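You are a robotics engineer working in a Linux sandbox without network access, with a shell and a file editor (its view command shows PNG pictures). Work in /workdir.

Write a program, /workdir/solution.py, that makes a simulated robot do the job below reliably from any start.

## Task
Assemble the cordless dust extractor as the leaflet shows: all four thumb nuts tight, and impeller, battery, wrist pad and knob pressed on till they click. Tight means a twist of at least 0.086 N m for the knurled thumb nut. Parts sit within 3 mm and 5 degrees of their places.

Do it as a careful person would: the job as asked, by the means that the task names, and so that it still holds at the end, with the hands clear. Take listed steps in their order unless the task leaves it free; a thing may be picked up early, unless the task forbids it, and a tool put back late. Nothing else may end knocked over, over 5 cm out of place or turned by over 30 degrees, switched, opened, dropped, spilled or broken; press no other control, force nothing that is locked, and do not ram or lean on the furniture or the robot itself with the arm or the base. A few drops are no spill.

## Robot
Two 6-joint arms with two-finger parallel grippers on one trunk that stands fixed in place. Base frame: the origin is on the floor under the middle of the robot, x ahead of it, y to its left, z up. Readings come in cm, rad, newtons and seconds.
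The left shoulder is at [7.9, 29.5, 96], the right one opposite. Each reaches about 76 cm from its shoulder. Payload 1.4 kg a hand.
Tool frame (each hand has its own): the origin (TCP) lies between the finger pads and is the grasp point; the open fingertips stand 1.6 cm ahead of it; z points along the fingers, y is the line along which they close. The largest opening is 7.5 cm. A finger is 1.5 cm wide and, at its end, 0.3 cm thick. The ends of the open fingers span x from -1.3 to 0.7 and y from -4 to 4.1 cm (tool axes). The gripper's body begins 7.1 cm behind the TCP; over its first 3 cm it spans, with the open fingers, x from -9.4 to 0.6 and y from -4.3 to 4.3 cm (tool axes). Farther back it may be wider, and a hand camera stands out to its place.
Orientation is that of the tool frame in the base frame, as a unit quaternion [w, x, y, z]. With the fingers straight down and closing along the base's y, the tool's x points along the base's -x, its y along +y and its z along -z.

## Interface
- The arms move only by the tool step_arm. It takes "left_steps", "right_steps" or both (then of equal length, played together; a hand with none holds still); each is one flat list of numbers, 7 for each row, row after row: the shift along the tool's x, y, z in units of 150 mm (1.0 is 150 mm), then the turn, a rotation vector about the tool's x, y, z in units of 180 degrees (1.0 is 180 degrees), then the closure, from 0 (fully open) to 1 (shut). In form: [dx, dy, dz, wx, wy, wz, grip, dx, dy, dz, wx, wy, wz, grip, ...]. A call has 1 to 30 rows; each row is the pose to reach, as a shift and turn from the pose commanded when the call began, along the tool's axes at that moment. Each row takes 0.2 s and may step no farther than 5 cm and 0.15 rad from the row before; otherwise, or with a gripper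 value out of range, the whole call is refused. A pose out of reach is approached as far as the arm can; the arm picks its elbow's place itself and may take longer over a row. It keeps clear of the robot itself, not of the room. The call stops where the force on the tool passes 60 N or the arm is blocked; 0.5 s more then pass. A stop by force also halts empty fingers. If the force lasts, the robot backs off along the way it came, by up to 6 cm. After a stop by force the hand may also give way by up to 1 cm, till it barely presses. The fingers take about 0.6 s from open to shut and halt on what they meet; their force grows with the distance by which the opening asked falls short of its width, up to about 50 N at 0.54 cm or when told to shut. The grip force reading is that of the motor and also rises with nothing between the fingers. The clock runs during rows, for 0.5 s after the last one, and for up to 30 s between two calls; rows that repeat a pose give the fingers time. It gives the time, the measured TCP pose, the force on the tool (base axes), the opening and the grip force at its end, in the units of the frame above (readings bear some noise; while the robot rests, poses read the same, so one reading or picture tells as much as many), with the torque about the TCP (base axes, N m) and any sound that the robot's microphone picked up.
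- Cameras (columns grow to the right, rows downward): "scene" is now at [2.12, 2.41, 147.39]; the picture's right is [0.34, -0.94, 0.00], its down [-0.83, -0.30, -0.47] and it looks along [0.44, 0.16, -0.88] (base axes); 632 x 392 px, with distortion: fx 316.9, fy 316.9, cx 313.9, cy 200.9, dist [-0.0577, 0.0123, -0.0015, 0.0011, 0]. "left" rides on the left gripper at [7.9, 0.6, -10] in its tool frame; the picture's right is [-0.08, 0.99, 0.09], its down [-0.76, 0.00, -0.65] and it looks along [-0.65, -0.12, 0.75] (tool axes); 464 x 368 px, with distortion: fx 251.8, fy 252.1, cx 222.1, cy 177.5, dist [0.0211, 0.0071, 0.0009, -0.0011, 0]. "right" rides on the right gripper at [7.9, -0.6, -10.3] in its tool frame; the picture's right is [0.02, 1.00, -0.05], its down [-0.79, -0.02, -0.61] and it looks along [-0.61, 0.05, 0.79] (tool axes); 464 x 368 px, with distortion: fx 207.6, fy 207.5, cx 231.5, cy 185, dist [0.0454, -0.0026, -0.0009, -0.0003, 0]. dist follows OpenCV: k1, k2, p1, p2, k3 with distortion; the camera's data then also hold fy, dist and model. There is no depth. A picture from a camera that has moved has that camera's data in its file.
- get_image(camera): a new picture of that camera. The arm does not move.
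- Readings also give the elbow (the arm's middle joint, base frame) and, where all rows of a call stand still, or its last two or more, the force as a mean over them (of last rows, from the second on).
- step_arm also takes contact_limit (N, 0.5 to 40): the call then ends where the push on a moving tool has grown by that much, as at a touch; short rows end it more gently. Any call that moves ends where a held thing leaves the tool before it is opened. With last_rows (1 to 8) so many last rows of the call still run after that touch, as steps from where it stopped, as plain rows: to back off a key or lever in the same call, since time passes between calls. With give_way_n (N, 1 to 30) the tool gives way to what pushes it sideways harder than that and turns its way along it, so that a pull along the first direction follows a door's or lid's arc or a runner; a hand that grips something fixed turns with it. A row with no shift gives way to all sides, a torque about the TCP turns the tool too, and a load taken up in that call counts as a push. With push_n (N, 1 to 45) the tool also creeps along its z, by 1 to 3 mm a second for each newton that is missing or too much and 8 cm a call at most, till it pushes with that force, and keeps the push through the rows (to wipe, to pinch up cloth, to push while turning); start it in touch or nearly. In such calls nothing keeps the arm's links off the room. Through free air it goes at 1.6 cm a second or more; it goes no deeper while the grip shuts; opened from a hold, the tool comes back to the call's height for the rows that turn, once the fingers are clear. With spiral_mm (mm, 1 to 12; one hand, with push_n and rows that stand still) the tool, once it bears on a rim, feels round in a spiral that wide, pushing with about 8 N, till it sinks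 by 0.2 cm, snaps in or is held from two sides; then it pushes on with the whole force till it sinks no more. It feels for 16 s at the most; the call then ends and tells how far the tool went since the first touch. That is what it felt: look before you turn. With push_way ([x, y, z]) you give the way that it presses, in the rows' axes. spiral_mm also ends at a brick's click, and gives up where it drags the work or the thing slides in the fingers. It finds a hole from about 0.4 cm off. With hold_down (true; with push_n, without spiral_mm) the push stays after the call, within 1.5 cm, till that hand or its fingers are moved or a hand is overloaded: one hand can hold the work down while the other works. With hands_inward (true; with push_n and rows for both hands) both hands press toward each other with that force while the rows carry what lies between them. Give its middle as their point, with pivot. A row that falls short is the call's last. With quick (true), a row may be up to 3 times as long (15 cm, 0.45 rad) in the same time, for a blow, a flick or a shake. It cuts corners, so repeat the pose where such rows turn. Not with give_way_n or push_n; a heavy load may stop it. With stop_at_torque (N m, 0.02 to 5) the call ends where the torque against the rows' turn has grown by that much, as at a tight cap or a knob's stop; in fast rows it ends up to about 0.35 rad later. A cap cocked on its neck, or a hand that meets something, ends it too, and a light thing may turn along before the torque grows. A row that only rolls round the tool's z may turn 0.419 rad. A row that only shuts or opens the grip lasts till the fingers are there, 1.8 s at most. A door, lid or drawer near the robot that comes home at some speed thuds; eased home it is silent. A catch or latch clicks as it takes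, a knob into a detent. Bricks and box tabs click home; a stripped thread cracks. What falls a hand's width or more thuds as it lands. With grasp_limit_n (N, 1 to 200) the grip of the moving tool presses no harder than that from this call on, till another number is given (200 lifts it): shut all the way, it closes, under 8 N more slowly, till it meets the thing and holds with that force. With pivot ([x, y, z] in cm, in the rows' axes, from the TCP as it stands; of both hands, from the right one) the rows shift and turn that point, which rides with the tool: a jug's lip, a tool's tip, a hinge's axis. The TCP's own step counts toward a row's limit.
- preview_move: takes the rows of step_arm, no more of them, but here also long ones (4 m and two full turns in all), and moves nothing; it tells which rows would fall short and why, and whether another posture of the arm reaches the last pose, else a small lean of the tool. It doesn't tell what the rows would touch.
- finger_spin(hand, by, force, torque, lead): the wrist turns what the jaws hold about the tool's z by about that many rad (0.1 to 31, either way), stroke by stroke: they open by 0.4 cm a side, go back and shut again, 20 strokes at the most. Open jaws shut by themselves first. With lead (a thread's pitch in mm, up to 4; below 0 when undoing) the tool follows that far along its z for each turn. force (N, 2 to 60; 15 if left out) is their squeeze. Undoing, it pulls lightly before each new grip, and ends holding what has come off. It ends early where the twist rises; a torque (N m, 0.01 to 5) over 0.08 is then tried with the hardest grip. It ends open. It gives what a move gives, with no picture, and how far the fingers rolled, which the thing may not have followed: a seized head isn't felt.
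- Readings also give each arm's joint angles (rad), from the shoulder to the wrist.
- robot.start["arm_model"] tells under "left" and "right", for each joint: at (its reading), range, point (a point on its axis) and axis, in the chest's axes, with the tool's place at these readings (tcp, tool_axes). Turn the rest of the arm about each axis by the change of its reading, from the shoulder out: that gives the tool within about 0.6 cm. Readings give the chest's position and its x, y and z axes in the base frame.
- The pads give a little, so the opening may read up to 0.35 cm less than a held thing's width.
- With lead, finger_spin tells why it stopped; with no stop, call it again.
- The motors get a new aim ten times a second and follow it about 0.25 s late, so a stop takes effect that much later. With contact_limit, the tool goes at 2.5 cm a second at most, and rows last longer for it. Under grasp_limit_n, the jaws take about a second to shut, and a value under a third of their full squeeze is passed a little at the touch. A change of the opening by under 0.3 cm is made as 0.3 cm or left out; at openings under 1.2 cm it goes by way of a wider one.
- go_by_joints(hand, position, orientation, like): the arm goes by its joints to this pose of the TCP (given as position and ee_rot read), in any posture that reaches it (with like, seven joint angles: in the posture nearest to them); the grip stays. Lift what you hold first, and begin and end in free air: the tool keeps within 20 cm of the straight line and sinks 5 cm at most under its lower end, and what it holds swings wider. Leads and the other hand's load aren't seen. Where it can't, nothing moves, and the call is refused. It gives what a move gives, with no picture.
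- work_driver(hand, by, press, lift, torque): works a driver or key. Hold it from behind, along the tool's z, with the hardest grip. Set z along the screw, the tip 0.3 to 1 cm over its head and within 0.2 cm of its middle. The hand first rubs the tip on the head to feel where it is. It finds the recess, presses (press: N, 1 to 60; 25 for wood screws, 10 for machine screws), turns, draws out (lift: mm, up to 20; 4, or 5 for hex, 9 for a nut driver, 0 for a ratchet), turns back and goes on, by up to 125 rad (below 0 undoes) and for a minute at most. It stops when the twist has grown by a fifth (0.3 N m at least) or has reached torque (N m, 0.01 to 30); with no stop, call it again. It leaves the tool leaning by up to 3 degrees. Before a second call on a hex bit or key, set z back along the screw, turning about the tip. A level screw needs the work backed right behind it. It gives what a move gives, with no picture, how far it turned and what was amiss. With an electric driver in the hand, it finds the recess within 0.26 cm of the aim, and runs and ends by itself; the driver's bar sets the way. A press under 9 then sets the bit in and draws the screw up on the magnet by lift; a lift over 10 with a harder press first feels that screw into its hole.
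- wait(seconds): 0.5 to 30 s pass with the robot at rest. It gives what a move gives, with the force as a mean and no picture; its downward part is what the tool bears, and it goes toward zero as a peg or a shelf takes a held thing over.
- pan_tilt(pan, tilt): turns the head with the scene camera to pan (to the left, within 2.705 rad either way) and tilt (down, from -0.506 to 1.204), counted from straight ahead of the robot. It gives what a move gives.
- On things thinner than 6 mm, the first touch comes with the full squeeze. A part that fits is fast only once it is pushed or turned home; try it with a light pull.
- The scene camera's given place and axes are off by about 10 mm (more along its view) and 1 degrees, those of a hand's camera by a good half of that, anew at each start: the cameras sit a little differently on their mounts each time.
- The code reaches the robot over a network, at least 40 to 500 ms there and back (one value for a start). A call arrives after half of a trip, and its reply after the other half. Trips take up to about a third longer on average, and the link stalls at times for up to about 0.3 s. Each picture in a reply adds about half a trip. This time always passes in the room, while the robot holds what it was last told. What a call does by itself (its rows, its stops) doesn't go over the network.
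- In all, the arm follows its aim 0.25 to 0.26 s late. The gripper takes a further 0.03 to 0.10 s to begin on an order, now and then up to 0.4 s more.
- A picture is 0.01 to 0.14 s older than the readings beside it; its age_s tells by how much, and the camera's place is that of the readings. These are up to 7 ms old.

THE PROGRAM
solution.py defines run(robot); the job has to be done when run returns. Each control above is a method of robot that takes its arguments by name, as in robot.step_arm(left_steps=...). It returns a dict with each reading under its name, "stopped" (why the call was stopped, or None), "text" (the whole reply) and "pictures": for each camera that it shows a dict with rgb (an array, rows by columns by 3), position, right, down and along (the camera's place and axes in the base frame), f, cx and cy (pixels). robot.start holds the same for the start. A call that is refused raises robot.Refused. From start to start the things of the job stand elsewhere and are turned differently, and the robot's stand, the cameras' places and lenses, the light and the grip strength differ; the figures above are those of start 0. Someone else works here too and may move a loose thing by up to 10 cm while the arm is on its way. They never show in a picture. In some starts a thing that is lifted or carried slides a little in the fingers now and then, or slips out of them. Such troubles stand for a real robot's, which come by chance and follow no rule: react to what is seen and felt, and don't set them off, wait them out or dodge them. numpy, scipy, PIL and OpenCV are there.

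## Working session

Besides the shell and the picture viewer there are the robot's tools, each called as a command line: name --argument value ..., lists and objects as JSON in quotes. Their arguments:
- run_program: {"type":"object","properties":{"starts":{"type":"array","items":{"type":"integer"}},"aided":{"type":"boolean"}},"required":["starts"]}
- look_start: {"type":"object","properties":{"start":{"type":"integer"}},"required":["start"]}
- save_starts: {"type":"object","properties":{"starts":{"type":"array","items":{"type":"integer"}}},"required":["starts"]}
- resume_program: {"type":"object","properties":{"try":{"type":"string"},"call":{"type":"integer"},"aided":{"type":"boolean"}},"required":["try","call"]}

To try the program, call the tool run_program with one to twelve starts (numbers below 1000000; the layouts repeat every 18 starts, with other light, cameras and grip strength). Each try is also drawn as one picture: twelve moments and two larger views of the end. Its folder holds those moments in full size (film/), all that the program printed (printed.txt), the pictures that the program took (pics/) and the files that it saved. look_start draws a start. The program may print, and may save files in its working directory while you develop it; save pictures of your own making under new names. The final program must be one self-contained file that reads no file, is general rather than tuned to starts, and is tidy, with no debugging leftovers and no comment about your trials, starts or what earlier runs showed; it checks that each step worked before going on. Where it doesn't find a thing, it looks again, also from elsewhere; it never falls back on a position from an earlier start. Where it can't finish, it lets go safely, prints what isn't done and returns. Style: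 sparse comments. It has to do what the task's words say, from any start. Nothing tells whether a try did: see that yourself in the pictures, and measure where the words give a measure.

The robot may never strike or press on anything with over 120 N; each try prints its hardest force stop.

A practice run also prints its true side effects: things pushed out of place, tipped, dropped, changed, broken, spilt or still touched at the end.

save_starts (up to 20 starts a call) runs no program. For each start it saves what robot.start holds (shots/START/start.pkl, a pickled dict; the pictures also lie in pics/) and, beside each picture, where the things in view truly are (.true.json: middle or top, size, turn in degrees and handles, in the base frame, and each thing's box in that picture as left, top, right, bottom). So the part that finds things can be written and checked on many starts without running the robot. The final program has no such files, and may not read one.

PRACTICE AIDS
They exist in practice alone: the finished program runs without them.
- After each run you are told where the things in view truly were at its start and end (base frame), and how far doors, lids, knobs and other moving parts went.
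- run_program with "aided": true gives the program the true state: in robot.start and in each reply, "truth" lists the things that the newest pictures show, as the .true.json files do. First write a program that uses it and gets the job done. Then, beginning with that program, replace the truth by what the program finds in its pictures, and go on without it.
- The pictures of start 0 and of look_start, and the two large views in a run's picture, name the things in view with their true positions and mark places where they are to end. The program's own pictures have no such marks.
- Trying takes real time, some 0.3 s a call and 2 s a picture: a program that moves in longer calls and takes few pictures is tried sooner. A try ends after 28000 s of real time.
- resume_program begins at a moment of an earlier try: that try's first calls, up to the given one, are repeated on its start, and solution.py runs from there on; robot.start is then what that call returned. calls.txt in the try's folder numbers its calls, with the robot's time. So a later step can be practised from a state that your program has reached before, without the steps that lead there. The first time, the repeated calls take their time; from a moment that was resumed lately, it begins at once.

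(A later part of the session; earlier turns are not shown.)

```bash
cd /workdir && cat src/e_arm.py src/f_room.py
```

```text
# ---------------------------------------------------------------- one arm

class Trouble(Exception):
    """A step did not go as planned."""


class Arm:
    """Drives an arm by its joints, allowing for their friction and play. q is where the links stand."""

    PLAY = np.array([2.6, 1.0, 0.3, 0.8, 1.8, 2.0]) * 1e-3
    DRAG = np.array([8, 30, 15, 17, 18, 20]) * 1e-3
    STIFFNESS = np.array([80, 80, 80, 10, 10, 10.0])

    def __init__(self, robot, hand, sounds):
        self.robot, self.hand, self.side = robot, hand, 1 if hand == "left" else -1
        self.motor = read_joints(hand, self.side, robot.start)
        self.q, self.aim = self.motor.copy(), self.motor.copy()
        self.trail = np.outer([0, 1, -1], self.DRAG)
        self.stick = self.trail.copy()
        self.width = self.opening = robot.start[hand + "_grip_width"]
        camera = View(robot.start["pictures"].get(hand) or robot.get_image(camera=hand)["pictures"][hand]).given
        self.cal = Calibration(self.side, inv(forward(self.side, self.q)) @ camera)
        self.held, self.sounds, self.adrift, self.twist, self.bound_for = None, sounds, False, 0.0, self.tool

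    @property
    def tool(self):
        return self.cal.tool(self.q)

    def read(self, reply):
        self.reply = reply  #dev
        self.motor = read_joints(self.hand, self.side, reply)
        self.q = np.clip(self.q, self.motor - self.PLAY, self.motor + self.PLAY)
        self.width = reply[self.hand + "_grip_width"]
        self.twist = reply[self.hand + "_wrist_torque"][2]
        self.sounds.append(str(reply.get("heard", "")))
        why = reply["stopped"] or next((key for key in reply if "out of reach" in key), None)
        dev_reply(self, reply)  #dev
        if why:
            self.aim, self.adrift = self.motor.copy(), True
            raise Trouble(why)

    def resync(self):
        """After a stop, gives the robot an outright pose again for later rows to count from."""
        T = forward(self.side, self.motor)
        with contextlib.suppress(self.robot.Refused):
            reply = self.robot.go_by_joints(hand=self.hand, position=T[:3, 3].tolist(), orientation=to_quaternion(T[:3, :3]),
                                            like=np.insert(self.motor, 2, 0).tolist())
            self.aim, self.adrift = self.motor.copy(), False
            self.read(reply)

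    def play(self, aims, opening=None, **options):
        """Sends the motors through these aims."""
        self.opening = self.opening if opening is None else opening
        rows, last = [], self.aim
        for aim in aims:
            step = gap(forward(self.side, aim), forward(self.side, last))
            parts = int(max(norm(step[:3]) / 4.5, norm(step[3:]) / 0.14)) + 1
            rows += [last + (aim - last) * (k + 1) / parts for k in range(parts)]
            last = aim
        for first in range(0, len(rows), 30):
            origin, steps = inv(forward(self.side, self.aim)), []
            for self.aim in rows[first:first + 30]:
                T = origin @ forward(self.side, self.aim)
                steps += [*T[:3, 3] / 15, *rotvec(T[:3, :3]) / np.pi, np.clip(1 - self.opening / 7.5, 0, 1)]
            self.read(self.robot.step_arm(**{self.hand + "_steps": [float(x) for x in steps]}, **options))

    def ease(self, aim):
        """Nears an aim ever more slowly, so that the motors do not overshoot it."""
        self.play([aim + (self.aim - aim) * left for left in (0.5, 0.25, 0.11, 0.04, 0)])

    def relax(self):
        """Lets a push die away."""
        self.play(np.linspace(self.aim, self.motor, 3 + int(abs(self.aim - self.motor).max() / 0.015))[1:])

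    def follow(self, path, opening=None, extra=0.0):
        """Leads the links along a path of joint angles, each motor aiming ahead by its friction."""
        aims, way, turn, last = [], np.zeros(6, int), self.q.copy(), self.q.copy()
        for q in path:
            now = np.where(abs(q - last) > 0.0006, np.sign(q - last), way).astype(int)
            turn = np.where(now != way, last, turn)
            way, last = now, np.where((q - last) * now > 0, q, last)
            aims.append(q + way * self.PLAY + self.trail[way, range(6)])
        before = self.motor
        self.play(np.array(aims) + extra, opening)
        ran = (abs(last - turn) > 0.02) & (abs(self.motor - before) > 0.008)
        if not np.any(extra):
            self.q = np.where(ran, self.motor - way * self.PLAY, self.q)
            lag = way * np.clip(way * (self.aim - self.motor), 0.4 * self.DRAG, 1.8 * self.DRAG)
            self.trail[way, range(6)] += 0.5 * ran * (lag - self.trail[way, range(6)])

    def sweep(self, q0, q1, pace=4.0):
        """Rows of an even joint move in steps of up to pace cm, easing off at the end."""
        poses = [forward(self.side, q0 + (q1 - q0) * k / 6) for k in range(7)]
        steps = np.array([gap(a, b) for a, b in zip(poses[1:], poses)])
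        n = int(6 * max(norm(steps[:, :3], axis=1).max(), norm(steps[:, 3:], axis=1).max() * 31) / pace) + 1
        return [q0 + (q1 - q0) * k / n for k in (*range(1, n), n - 0.4, n - 0.1, n)]

    def line(self, T, pace=2.0):
        """Rows of a straight move of the tool, as far as it can go."""
        start, path = self.tool, []
        step = gap(T, start)
        n = int(max(norm(step[:3]), 31 * norm(step[3:])) / pace) + 1
        for k in (*range(1, n), n - 0.4, n - 0.1, n):
            q = self.cal.joints(nudge(start, step * k / n), 0.02)
            if q is None:
                break
            path.append(q)
        return path or [self.q]

    def glide(self, T, opening=None, pace=2.0):
        self.follow(self.line(T, pace), opening)

    def rise(self, height, opening=None, pace=2.0):
        self.glide(above(self.tool, height), opening, pace)

    def grip(self, opening, squeeze=200):
        self.play([self.motor] * (3 if opening else 7), opening, grasp_limit_n=float(squeeze))

    def jacobian(self, point):
        return jacobian(self.side, self.q, apply(forward(self.side, self.q), point))

    def landing(self, goal, point):
        """For a tool point that is to land as at goal by a dip of the shoulder alone:
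        the miss as things stand, and the joint steps that mend it."""
        tool = self.tool
        here = apply(tool, point)
        error = np.r_[apply(goal, point) - here, gap(goal, tool)[3:]]
        J = self.jacobian(point)
        weight = np.array([100, 100, 100, 50, 50, 150])
        steps = np.linalg.lstsq(np.vstack([J * weight[:, None], np.diag([100, 0, 1e5, 20, 20, 20])]),
                                np.r_[error * weight, np.zeros(6)], rcond=None)[0]
        return error - J[:, 1] * error[2] / J[2, 1], steps

    def height(self, goal, point):
        return (apply(self.tool, point) - apply(goal, point))[2]

    def raised(self, q, height):
        """Joint angles q with the shoulder alone lifting the tool by height."""
        return q + np.eye(6)[1] * height / jacobian(self.side, q)[2, 1]

    def undip(self, height):
        self.follow(self.sweep(self.q, self.raised(self.q, height), 1.0))

    def hover(self, goal, point, spare):
        """Comes straight down to where a short dip leads to goal."""
        q = self.cal.joints(goal)
        if q is None:
            raise Trouble("the place is out of reach")
        arc = jacobian(self.side, q)[:3, 1]
        height = np.clip(0.45 * abs(arc[2]) / norm(arc[:2]), 0.45, 0.85) + spare
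        start = self.cal.tool(self.raised(q, height))
        if self.height(goal, point) < 1.5:
            self.rise(2 - self.height(goal, point), pace=1.0)
        if norm(gap(start, self.tool)[:2]) > 0.4 or self.height(goal, point) > 3.5:
            self.glide(shift(z=min(self.height(goal, point), 2.8) - height) @ start, pace=1.0)
        self.glide(start, pace=0.7)
        if self.height(goal, point) > height + 0.45:
            self.dip(shift(z=height) @ goal, point)

    def trim(self, goal, point, tolerance):
        """Mends the landing with the joints that move in fine steps."""
        for attempt in range(6):
            miss, steps = self.landing(goal, point)
            say("   trim", showgap(miss), steps * 1e3)  #dev
            way = (np.sign(steps) * (abs(steps) > [0.0012, 9, 9, tolerance / 30, tolerance / 25, 0.007])).astype(int)
            near = norm(miss[:2]) < tolerance * (1 + 0.15 * attempt) and abs(miss[5]) < 0.009
            if near or not way.any() or self.height(goal, point) < 0.2:
                return
            wanted = np.where(way, self.q + steps + way * self.PLAY, self.motor)
            self.ease(wanted + self.stick[way, range(6)])
            lead = way * (self.stick[way, range(6)] + 0.6 * (wanted - self.motor))
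            self.stick[way, range(6)] = way * np.clip(lead, 0.4 * self.DRAG, 1.8 * self.DRAG)

    def bearing(self, force, point):
        """How far ahead the motors must aim for a tool point to bear with this force."""
        return self.jacobian(point)[:3].T @ force / 100 / self.STIFFNESS

    def dip(self, goal, point, force=0.0):
        """Lowers the shoulder alone till the tool point is at its goal, and bears on it."""
        step = self.bearing(-force * UP, point)[1] - self.height(goal, point) / self.jacobian(point)[2, 1]
        aims = np.tile(self.motor, (5, 1))
        aims[:, 1] = self.q[1] + self.PLAY[1] + self.trail[1, 1] + step * np.array([0.25, 0.5, 0.75, 1, 1])
        self.play(aims)

    def lower(self, T, point):
        self.follow(self.line(T, 0.4), extra=self.bearing(-2 * UP, point))

    def look(self):
        reply = self.robot.get_image(camera=self.hand)
        self.sounds.append(str(reply.get("heard", "")))
        if "heard" in reply: say("  !! look", reply["heard"])  #dev
        view = View(reply["pictures"][self.hand])
        view.q, view.width = self.q.copy(), self.width
        self.place(view)  #dev
        dev_view(self, view, reply)  #dev
        return self.place(view)

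    def place(self, view):
        view.tool = self.cal.tool(view.q)
        view.T = view.tool @ self.cal.mount
        view.fingers = (finger_shape(round(view.width, 2)), view.tool)
        return view

    def learn_fingers(self, view):
        """Notes where the camera sees its own fingers."""
        camera, view.T = view.T, self.cal.mount
        shape, prior = view.fingers[0], spread(0.8, 0.8, 1, 1)
        if self.cal.finger_fits:
            fit = Fit(view, shape, np.eye(4), prior)
        else:
            fit = search(view, shape, [shift(z=z) for z in (-0.7, 0, 0.7)], prior, radius=30, reaches=(10, 7, 4, 3, 2))
        if fit and fit.share > 0.5:
            cov = np.linalg.inv(fit.info / 10 + prior) + np.linalg.inv(spread(0.03, 0.03, 0.3, 0.3))
            self.cal.finger_fits.append((inv(view.T) @ fit.T, np.linalg.inv(cov)))
        view.T = camera
        return fit


# ---------------------------------------------------------------- the room: what is where, and ways through it

TIPS = np.array([0, 0, 1.4])
PITCHES = np.arange(-35, 41, 5) * DEG


def grip_pose(point, yaw, pitch):
    """The tool pose with the fingertips down at point, the fingers pointing outward by pitch."""
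    depth = max(0.6 * np.sin(pitch), -0.4 * np.sin(pitch)) + 0.45 * np.cos(pitch)
    return pose(rot_z(yaw) @ rot([0, -pitch, 0]) @ FINGERS_DOWN, point + depth * UP) @ shift(z=-1.15)


def above(T, rise):
    """A tool pose higher by rise, and a little farther out where it is close to the robot."""
    return shift(x=np.clip(19 - T[0, 3], 0, 1.5), z=rise) @ T


def lattice(*ranges):
    return np.array(list(itertools.product(*(np.linspace(*r) for r in ranges))))


@functools.lru_cache(64)
def finger_points(opening):
    rows = [(x, s * (opening / 2 + np.interp(z, (-7.1, -1.3, 1.6), (3.3, 0.76, 0.3)) * out), z)
            for z in np.linspace(1.6, -7.1, 12) for x in np.linspace(0.64, z - 1.9, round(4.2 - 0.7 * z))
            for s in (1, -1) for out in (0, 1)]
    return np.array(rows)


# Balls (x, y, z, radius) that fill the gripper's body and its camera.
HAND = np.vstack([lattice((-8.4, -0.2, 5), (-3.2, 3.2, 4), (-6.6, -9.5, 2), (1.5, 1.5, 1)),
                  [(8.5, 0, -10.8, 2.8), (4, 0, -12.5, 2.5), (-4.4, 0, -13, 4), (-4.4, 0, -17, 4.5)]])
SIGHT = np.linspace((7.9, 0, -10, 0.3), (2.4, 0, -2.2, 0.5), 8)


def packed(boxes):
    """Boxes, given as pairs of a pose and a size as in Kind, made ready for box_distances."""
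    return np.array([inv(T) for T, _ in boxes]), np.array([size for _, size in boxes], float)


def box_distances(boxes, points):
    frames, sizes = boxes
    x, y, z = (frames[:, :3, :3] @ points.T + frames[:, :3, 3:]).transpose(1, 0, 2)
    hx, hy, height, corner = sizes.T[..., None]
    x, y, up = abs(x) - (hx - corner), abs(y) - (hy - corner), abs(z - height / 2) - height / 2
    return outside(outside(x, y) - corner, up)


def outside(a, b):
    """The distance from a square corner, given those from its two sides."""
    return np.where((a > 0) & (b > 0), np.sqrt(a * a + b * b), np.maximum(a, b))


# The robot's own shelf and the feet of its arms, with the berth that it gives them.
OWN_BODY = packed([(shift(z=78.5), (15.9, 58, 5.5, 0)), *((shift(6, y, 84), (5.9, 5.9, 14, 5)) for y in (30, -30))])


class Room:
    def __init__(self, robot):
        self.robot, self.sounds = robot, []
        self.arms = [Arm(robot, hand, self.sounds) for hand in ("left", "right")]
        self.things, self.board, self.chassis, self.active = [], None, None, None
        self.last_seen, self.spoiled = {}, []

    @property
    def level(self):
        return self.board.T[2, 3] + BOARD.size[2]

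    @property
    def clicked(self):
        heard = "".join(self.sounds)
        return max(heard.rfind("snap"), heard.rfind("click")) > heard.rfind("pop")

    def boxes(self, *skip):
        """The table, the board and what lies on them."""
        boxes = [(shift(z=self.board.T[2, 3] - 20), (200, 200, 20, 0))]
        for thing in (self.board, *self.things):
            if thing not in skip and thing.grip is None:
                boxes += [(thing.T @ shift(*at), size) for at, size in thing.kind.boxes or [((0, 0), thing.kind.size)]]
        return boxes

    def obstacles(self, arm, *skip):
        leaflet = self.board.T @ shift(x=17.5) @ pose(rot([0, 33 * DEG, 0])) @ shift(x=10), (10, 24, 32, 0)
        shelf = shift(*arm.cal.x[:3] + 79 * UP), (14.7, 58, 5, 0)
        other_hand = self.rest(-arm.side) @ shift(z=-30), (11, 7, 32, 0)
        return packed([*self.boxes(*skip), leaflet, shelf, other_hand])

    @staticmethod
    def clearance(arm, q, opening, boxes, landing=False):
        """Room left round the arm and its load. When landing, what lies lower than the fingertips is no matter to them."""
        T, (told, joints, _) = arm.cal.tool(q), chain(arm.side, q)
        balls, fingers = np.vstack([HAND, SIGHT]) if landing else HAND, finger_points(round(opening, 1))
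        centres = np.vstack([apply(T, balls[:, :3]), np.linspace(joints[2], joints[3], 6)])
        room = (box_distances(boxes, centres) - np.r_[balls[:, 3], [5] * 6]).min()
        if told[0, 3] < 38:
            room = min(room, (box_distances(OWN_BODY, apply(told, HAND[:, :3])) - HAND[:, 3]).min(),
                       box_distances(OWN_BODY, apply(told, fingers)).min())
        points = apply(T, fingers)
        near = box_distances(boxes, T[None, :3, 3])[:, 0] < 20
        if landing:
            near &= boxes[0][:, 2] @ np.r_[points[points[:, 2].argmin()], 1] + 0.25 < boxes[1][:, 2]
        elif arm.held:
            hx, hy, height, _ = arm.held.kind.size
            n = int(hx) + 2
            points = np.vstack([points, apply(T @ arm.held.grip, lattice((-hx, hx, n), (-hy, hy, n), (0, height, 2)))])
        return box_distances((boxes[0][near], boxes[1][near]), points).min(initial=room)

    def strain(self, arm, T, opening, boxes, rise, care=1.0, limit=np.inf):
        """How awkward it is to land the tool at T from rise above it; inf where it cannot be done or passes limit."""
        q = arm.cal.joints(T, 0.08 * care)
        if q is None:
            return np.inf
        strain = 0.1 / min(0.4, *(q - JOINT_LOW), *(JOINT_HIGH - q)) + 0.15 / (q[2] - 0.3) ** 2 + 0.15 * q[5] ** 2
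        strain += (20 / norm((T[:3, 3] - shoulder(arm.side))[:2])) ** 2
        strain += 5 * sum(norm(gap(T, was)[:2]) < 2.5 and norm(gap(T, was)[3:]) < 0.4 for was in self.spoiled)
        high = arm.cal.joints(above(T, rise), 0.055 * care) if strain + 1 / 1.2 < limit else None
        if high is None:
            return np.inf
        room = self.clearance(arm, q, opening, boxes, True)
        if room > 0:
            room = min(room, self.clearance(arm, high, opening, boxes, True))
        return strain + 0.2 / (high[2] - 0.3) ** 2 + 1 / min(room, 1.2) if room > 0.12 * care ** 2 else np.inf

    def lifted(self, arm, q, height):
        """Joint angles near q with the tool at least this high over the board."""
        T = arm.cal.tool(q)
        out = unit((T[:3, 3] - shoulder(arm.side)) * [1, 1, 0])
        for away, pitch in ((0, 0), (0, 0.15), (-3, 0.1), (3, 0.3), (0, 0.45), (6, 0.6), (9, 0.8)):
            step = np.r_[away * out + max(0, self.level + height - T[2, 3]) * UP, pitch * np.cross(out, UP)]
            raised = arm.cal.joints(nudge(T, step), 0.05)
            if raised is not None:
                return raised
        return q

    def travel(self, arm, T, opening=None):
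        """Moves the tool to T through free air."""
        if arm is not self.active:
            self.park()
            self.active, arm.adrift = arm, True
        if arm.adrift:
            arm.resync()
        arm.bound_for, goal, boxes = T, arm.cal.joints(T, 0.02), self.obstacles(arm)
        if goal is None:
            raise Trouble("the place is out of reach")
        wide = arm.width if opening is None else max(arm.width, opening)
        ends = [(arm.cal.tool(q), self.clearance(arm, q, wide, boxes)) for q in (arm.q, goal)]

        def shortage(corners):
            worst = 0.0
            for q in (q for a, b in zip(corners, corners[1:]) for q in arm.sweep(a, b, 2.0)[:-2]):
                at = arm.cal.tool(q)[:3, 3]
                wanted = min(3, *(room - 0.3 + 0.2 * norm(at - end[:3, 3]) for end, room in ends))
                worst = max(worst, wanted - self.clearance(arm, q, wide, boxes))
            return worst

        hub = arm.cal.joints(grip_pose(np.array([33, 18 * arm.side, self.level + 19]), -0.4 * arm.side, 0.3))
        routes = [[self.lifted(arm, arm.q, h), *via, self.lifted(arm, goal, h)]
                  for h, via in ((0, ()), (6, ()), (9, ()), (11, ()), (14, ()), (17, ()), (22, ()), (15, [hub]), (22, [hub]))]
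        best = np.inf, None
        for route in routes:
            corners = [arm.q, *route, goal]
            best = min(best, (shortage(corners), corners), key=lambda option: option[0])
            if best[0] == 0:
                break
        short, corners = best
        say("travel", arm.hand, show(T), "short", short, "ends", ends[0][1], ends[1][1])  #dev
        if short > 2:
            raise Trouble("there is no free way")
        legs = [arm.sweep(a, b) for a, b in zip(corners, corners[1:]) if abs(a - b).max() > 0.002]
        arm.follow([q for leg in legs for q in leg] or [goal], opening)

    @staticmethod
    def rest(side):
        return grip_pose(np.array([26, 48 * side, 96]), 0.6 * side, 0.1)

    def park(self):
        if self.active:
            self.travel(self.active, self.rest(self.active.side))
            self.active = None
```

```bash
cd /workdir && cat src/c_parts.py src/a_geom.py
```

```text
# ---------------------------------------------------------------- the parts, each with its origin under its middle

FAN, BAY, SHAFT = (0.0, 2.6), (-2.0, -6.2), (4.6, -6.2)
DECK, PLATE, STUD_TOP, SHAFT_TOP = 1.4, 1.9, 5.95, 2.6
HOLES = [(x, y) for x in (-3.575, 3.575) for y in (-3.575, 3.575)]
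STUDS = [(FAN[0] + x, FAN[1] + y) for x, y in HOLES]


def chassis_shape():
    plate = [oblong(half, half, z, FAN) for half, z in ((5.45, DECK), (5.45, 1.76), (5.33, PLATE))]
    shape = [block(6.7, 9.2, DECK - 0.01, DECK, "light", corner=0.8, step=0.35),
             block(6.6, 9.1, 0, DECK - 0.1, corner=0.8, step=1), Solid(np.vstack(plate), "dark", step=0.3)]
    for s in (1, -1):
        shape += [block(0.15, 2.2, DECK, 2.5, "dark", (BAY[0] + 3.65 * s, BAY[1])),
                  block(0.5, 0.3, DECK, DECK + 0.02, "brass", (-4.5, BAY[1] + 0.8 * s), marking=True)]
        shape += [block(1.2, 0.15, DECK, 2.5, "dark", (BAY[0] + 2.6 * s, BAY[1] + 2.05 * t)) for t in (1, -1)]
    return shape + [drum(0.2, PLATE, STUD_TOP, at=at, n=6) for at in STUDS] + [drum(0.3, DECK, SHAFT_TOP, at=SHAFT, n=6)]


@functools.lru_cache(64)
def finger_shape(width):
    cuts = [[(x, y + width / 2, z) for x in xs for y in ys] for z, xs, ys in (
        (1.37, (-0.61, 0.64), (0, 0.276)), (-1.34, (-2.88, 0.65), (0.068, 0.758)), (-5.3, (-6.95, 0.666), (0.483, 2.41)))]
    shape = []
    for s in (1, -1):
        tip, knuckle, root = np.array(cuts) * [1, s, 1]
        shape += [Solid([*tip, *knuckle], "dark", step=0.15),
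                  Solid([*knuckle, *root], "dark", keep=lambda x, y, z: (x > 0) & (z > -4.5) | (z > -2), step=0.15)]
    return shape + [block(5.2, 5.5, -10, -5.3, at=(-4.4, 0), step=5)]


def four_sides(half, length, thickness):
    """Half sizes and middles of the four sides of a square."""
    return [((thickness, length)[::s], (half * t, 0)[::s]) for s in (1, -1) for t in (1, -1)]


def frame_shape():
    shape = [block(4, 4, 0, 2.5, "dark", corner=0.48, marking=True, step=0.25), drum(1.57, 0, 0.3),
             spot(3.76, 2.5, "mirror", n=64, step=0.4), spot(3.76, 0.01, "light", n=64, step=0.4),
             turned([(1.18, 0.75), (1.18, 1.56), (1.09, 1.65)], "orange")]
    for k in range(16):
        u = ring(1, 0, n=16)[[k - 1, k], :2]
        wall = np.vstack([u * 3.83, u * np.minimum(3.95 / abs(u).max(1), 5.4)[:, None]])
        shape.append(Solid([(*xy, z) for xy in wall for z in (0, 2.48)], step=3))
    return shape + [spot(0.24, 2.5, "dark", at) for at in HOLES]


def impeller_shape():
    blade = [(1.6, -0.58, 0.45), (1.6, 0.285, 1.63), *np.linspace((3.6, -0.3, 0.07), (3.6, 0.415, 1.6), 4)]
    blade = [(r * np.cos(a), r * np.sin(a), z + d) for r, a, z in blade for d in (-0.04, 0.04)]
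    return [turned([(1.6, 0), (1.6, 1.74), (1.35, 1.94)], "teal"), drum(0.99, 1.94, 3.15, "teal", n=16),
            *(Solid(apply(spin(k * 2 * np.pi / 7), blade), "teal", step=0.25) for k in range(7))]


def nut_shape():
    return [drum(0.48, 0, 0.36, "brass", step=0.1), drum(0.87, 0.36, 1.28, "brass", keep=lambda x, y, z: z < 1.25, step=0.1),
            drum(0.84, 1.27, 1.28, "mirror"), spot(0.21, 1.28, "dark", n=32), spot(0.21, 0.01, "dark", n=24)]


def battery_shape():
    levels = [(3.4 - d, 1.81 - d, 0.49 - d, h) for d, z in ((0.42, 0), (0.12, 0.12), (0, 0.42)) for h in (z, 1.9 - z)]
    return [rounded(levels, "blue"), patch(2.5, 1.31, 1.9, "light")]


def pad_shape():
    cushion = [(4.01, 2.39, 1.2, 2.27), (4.01, 2.39, 1.2, 2.85), (3.92, 2.29, 1.2, 3), (3.66, 2.02, 1.2, 3.3), (2.6, 1.3, 1, 3.5)]
    return [block(4.15, 2.54, 0, 2.27, "light", corner=0.4), rounded(cushion, "pink")]


def hood_shape():
    return [block(5.8, 5.8, 0, 8.4, "white", corner=0.5, marking=True, step=0.3), patch(5.5, 5.5, 8.4, "dark", corner=0.2, step=0.3),
            *(block(*half, 0, 8.38, at=at, step=1) for half, at in four_sides(5.66, 5.58, 0.12)),
            *(block(*half, 6.76, 7.23, "pink", at, marking=True, step=0.5) for half, at in four_sides(5.8, 5.2, 0.005))]


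def filter_shape():
    return [block(5.4, 5.4, 0, 0.9, "sky", corner=0.35, step=0.3), block(0.4, 2, 0.9, 2.1, "sky", marking=True),
            block(0.35, 1.9, 0.9, 2.05, step=1), *(patch(2.3, 5, 0.9, "paper", (x, 0), step=0.35) for x in (2.7, -2.7))]


def grille_shape():
    def off_spokes(x, y, z):
        return np.minimum(abs(x), abs(y)) > 0.45
    rings = ((5, "dark"), (4.63, "light"), (4.31, "dark"), (3.18, "light"), (2.86, "dark"))
    return [block(5.8, 5.8, 0.74, 0.75, "mirror", corner=0.5, step=0.3),
            drum(1.16, 0.75, 2.03, "dark", keep=lambda x, y, z: abs(z - 1.35) < 0.5, step=0.07),
            *(patch(half, half, 0.75, paint, keep=off_spokes, step=0.7) for half, paint in rings)]


@dataclasses.dataclass(frozen=True)
class Hold:
    """The fingers come down with slack to spare, their tips at (x, y) and facing yaw, and close across width.
    One that stays lift above the usual height is a makeshift, only good for moving a thing out of a corner."""
    width: float
    x: float = 0.0
    y: float = 0.0
    yaw: float = 0.0
    slack: float = 1.4
    cost: float = 0.0
    lift: float = 0.0
    lean: float = 0.0
    give: float = 0.0

    @property
    def opening(self):
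        return self.width + self.slack

    @property
    def letting_go(self):
        return self.width + min(self.slack, 0.8)

    def pose(self, floor, pitch):
        height = floor + self.lift + abs(np.sin(self.lean)) * self.opening / 2
        return pose(rot_z(self.yaw) @ rot([self.lean, 0, 0]), (self.x, self.y, height)) @ grip_pose(np.zeros(3), 0, pitch)


@dataclasses.dataclass(eq=False)
class Kind:
    """size: half length, half width, height, corner radius. fold: how many ways round it fits.
    floor: how high the fingertips hold it. give: how much narrower it may read in the grip."""
    name: str
    shape: list
    size: tuple
    holds: tuple = ()
    fold: int = 24
    floor: float = 0.0
    squeeze: float = 30.0
    give: float = 0.35
    boxes: tuple = ()
    count: int = 1

    @property
    def small(self):
        return self.size[0] < 2

    @property
    def headroom(self):
        return self.size[2] - self.floor + 1.5

    def turns(self):
        return np.array([spin(2 * np.pi * k / self.fold) for k in range(self.fold)])


def round_holds(width):
    makeshifts = (Hold(width, x, 0.3 * lean, slack=0.7, cost=2 + 5 * abs(lean), lift=0.35 - 0.75 * abs(lean), lean=lean)
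                  for x, lean in ((0, 0), (-0.4, 0), (-0.3, 0.2), (-0.3, -0.2), (-0.2, 0.4), (-0.2, -0.4)))
    return Hold(width), Hold(width, slack=0.7, cost=1), Hold(width, -0.4, slack=0.8, cost=2), *makeshifts


def hub_holds(width):
    return tuple(Hold(width, yaw=k * 15 * DEG) for k in range(6))


CHASSIS = Kind("chassis", chassis_shape(), (6.7, 9.2, 6, 0.8), fold=1, boxes=(
    ((0, 0), (6.7, 9.2, DECK, 0.8)), (FAN, (5.45, 5.45, PLATE, 0)), (SHAFT, (0.4, 0.4, SHAFT_TOP, 0.4)),
    *(((BAY[0] + x, BAY[1]), (0.15, 2.2, 2.5, 0)) for x in (-3.65, 3.65)), *((at, (0.2, 0.2, STUD_TOP, 0.2)) for at in STUDS)))
STUD = Kind("stud", [], (0.2, 0.2, STUD_TOP, 0.2), (Hold(0.4, slack=2),), floor=3.8, squeeze=25)
DAMPER = Kind("damper", [turned([(0.6, 0.03), (0.7, 0.13), (0.7, 0.9), (0.6, 1)], "orange"), spot(0.23, 0.97, "dark", n=32)],
              (0.7, 0.7, 1, 0.7), round_holds(1.4), squeeze=13, give=0.8, count=4)
NUT = Kind("thumb nut", nut_shape(), (0.88, 0.88, 1.3, 0.88), round_holds(1.75), squeeze=20, count=4)
KNOB = Kind("knob", [turned([(1.09, 0), (1.08, 1.36), (0.96, 1.48)], "dark"), spot(0.76, 1.48, "light", n=32)],
            (1.1, 1.1, 1.5, 1.1), round_holds(2.15))
FRAME = Kind("fan frame", frame_shape(), (4, 4, 2.5, 0.5), hub_holds(2.36), 4, floor=0.45, squeeze=40)
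IMPELLER = Kind("impeller", impeller_shape(), (3.6, 3.6, 3.2, 3.6), (Hold(2.0),), floor=2.1, squeeze=45,
                boxes=(((0, 0), (3.6, 3.6, 1.7, 3.6)), ((0, 0), (1.3, 1.3, 3.2, 1.3))))
BATTERY = Kind("battery", battery_shape(), (3.45, 1.85, 1.9, 0.5),
               (Hold(3.7), Hold(3.7, slack=0.7, cost=1), Hold(6.85, yaw=np.pi / 2, slack=0.65, cost=2)), 2, floor=0.6)
PAD = Kind("wrist pad", pad_shape(), (4.15, 2.55, 3.5, 0.4), (Hold(5.1), Hold(5.1, slack=0.7, cost=1)), 2, floor=0.9)
HOOD = Kind("hood", hood_shape(), (5.8, 5.8, 8.4, 0.5),
            tuple(Hold(0.3, x, y) for x in (0, -2.5) for y in (5.65, -5.65)), 4, floor=6.7, squeeze=45,
            boxes=tuple((at, (*half, 8.4, 0)) for half, at in four_sides(5.65, 5.8, 0.15)))
FILTER = Kind("filter", filter_shape(), (5.4, 5.4, 2.2, 0.3), (Hold(0.8, yaw=np.pi / 2), Hold(4.0, slack=1, cost=2)), 2, floor=1.1,
              boxes=(((0, 0), (5.4, 5.4, 0.9, 0.3)), ((0, 0), (0.4, 2, 2.2, 0))))
GRILLE = Kind("grille", grille_shape(), (5.8, 5.8, 2.1, 0.5), hub_holds(2.3), 4, floor=0.9,
              boxes=(((0, 0), (5.8, 5.8, 0.75, 0.5)), ((0, 0), (1.2, 1.2, 2.1, 1.2))))
PEGS = [(-3.3, -17.5), *((-9.8, 12.8 + 4.57 * k) for k in range(4)), *((-9.4, -12.65 - 5.03 * k) for k in range(4))]
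BOARD = Kind("board", [patch(14.36, 38.88, 0.9, "blue", step=0.5)], (14.5, 39, 0.9, 0), fold=2, boxes=(
    ((0, 0), (14.5, 39, 0.9, 0)), ((-1.3, 17), (1.3, 1.3, 1.3, 1.3)), *((at, (0.25, 0.25, 1.7, 0.25)) for at in PEGS)))


@dataclasses.dataclass(eq=False)
class Thing:
    """T is where it lies, as seen from eye. Held by hold, it has the pose grip in the tool; fitted, seat on the chassis."""
    kind: Kind
    T: np.ndarray
    eye: np.ndarray = None
    hold: Hold = None
    grip: np.ndarray = None
    seat: np.ndarray = None
    tries: int = 0
    turned: float = 0.0
    drag: float = 0.15

    @property
    def body(self):
        return self.kind.shape, self.T

    @property
    def middle(self):
        return apply(self.T, [0, 0, self.kind.size[2] / 2])

    def fills(self, width):
        return max(self.hold.width - self.hold.give - self.kind.give, 0.08) < width < self.hold.width + 0.3


"""Assembles the cordless dust extractor. Lengths are in cm, poses are 4x4 matrices."""
import contextlib
import copy
import dataclasses
import functools
import itertools

import cv2
import numpy as np
from scipy.spatial import ConvexHull

DEG = np.pi / 180
UP = np.array([0.0, 0.0, 1.0])
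norm = np.linalg.norm


# ---------------------------------------------------------------- geometry

def rot(vector):
    return cv2.Rodrigues(np.asarray(vector, float))[0]


def rotvec(R):
    v = np.array([R[2, 1] - R[1, 2], R[0, 2] - R[2, 0], R[1, 0] - R[0, 1]]) / 2
    return v if v @ v < 1e-8 and np.trace(R) > 0 else cv2.Rodrigues(R)[0].ravel()


def rot_z(angle):
    return rot([0, 0, angle])


def pose(R=None, p=(0, 0, 0)):
    T = np.eye(4)
    if R is not None:
        T[:3, :3] = R
    T[:3, 3] = p
    return T


def shift(x=0.0, y=0.0, z=0.0):
    return pose(p=(x, y, z))


def spin(angle):
    return pose(rot_z(angle))


def inv(T):
    return pose(T[:3, :3].T, -T[:3, :3].T @ T[:3, 3])


def apply(T, points):
    return np.asarray(points, float) @ T[:3, :3].T + T[:3, 3]


def nudge(T, step):
    """T shifted by step[:3] and turned about its own origin by step[3:], in the outer axes."""
    return pose(rot(step[3:]) @ T[:3, :3], T[:3, 3] + step[:3])


def gap(A, B):
    """The step that nudges B onto A."""
    return np.concatenate([A[:3, 3] - B[:3, 3], rotvec(A[:3, :3] @ B[:3, :3].T)])


def yaw_of(T):
    return np.arctan2(T[1, 0] - T[0, 1], T[0, 0] + T[1, 1])


def tilt_of(T):
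    return np.arccos(np.clip(T[2, 2], -1, 1))


def wrap(angle, period=2 * np.pi):
    return (angle + period / 2) % period - period / 2


def unit(v):
    return v / (norm(v, axis=-1, keepdims=True) + 1e-12)


def off_line(point, a, b):
    return norm(np.cross(point - a, unit(b - a)))


def from_quaternion(q):
    v = np.asarray(q[1:], float)
    return rot(unit(v) * 2 * np.arctan2(norm(v), q[0]))


def to_quaternion(R):
    v = rotvec(R)
    return [float(x) for x in (np.cos(norm(v) / 2), *(unit(v) * np.sin(norm(v) / 2)))]


def spread(xy, z, tilt, yaw):
    """Information matrix of a pose from its standard deviations (cm, degrees)."""
    return np.diag(np.array([xy, xy, z, tilt * DEG, tilt * DEG, yaw * DEG]) ** -2.0)
```

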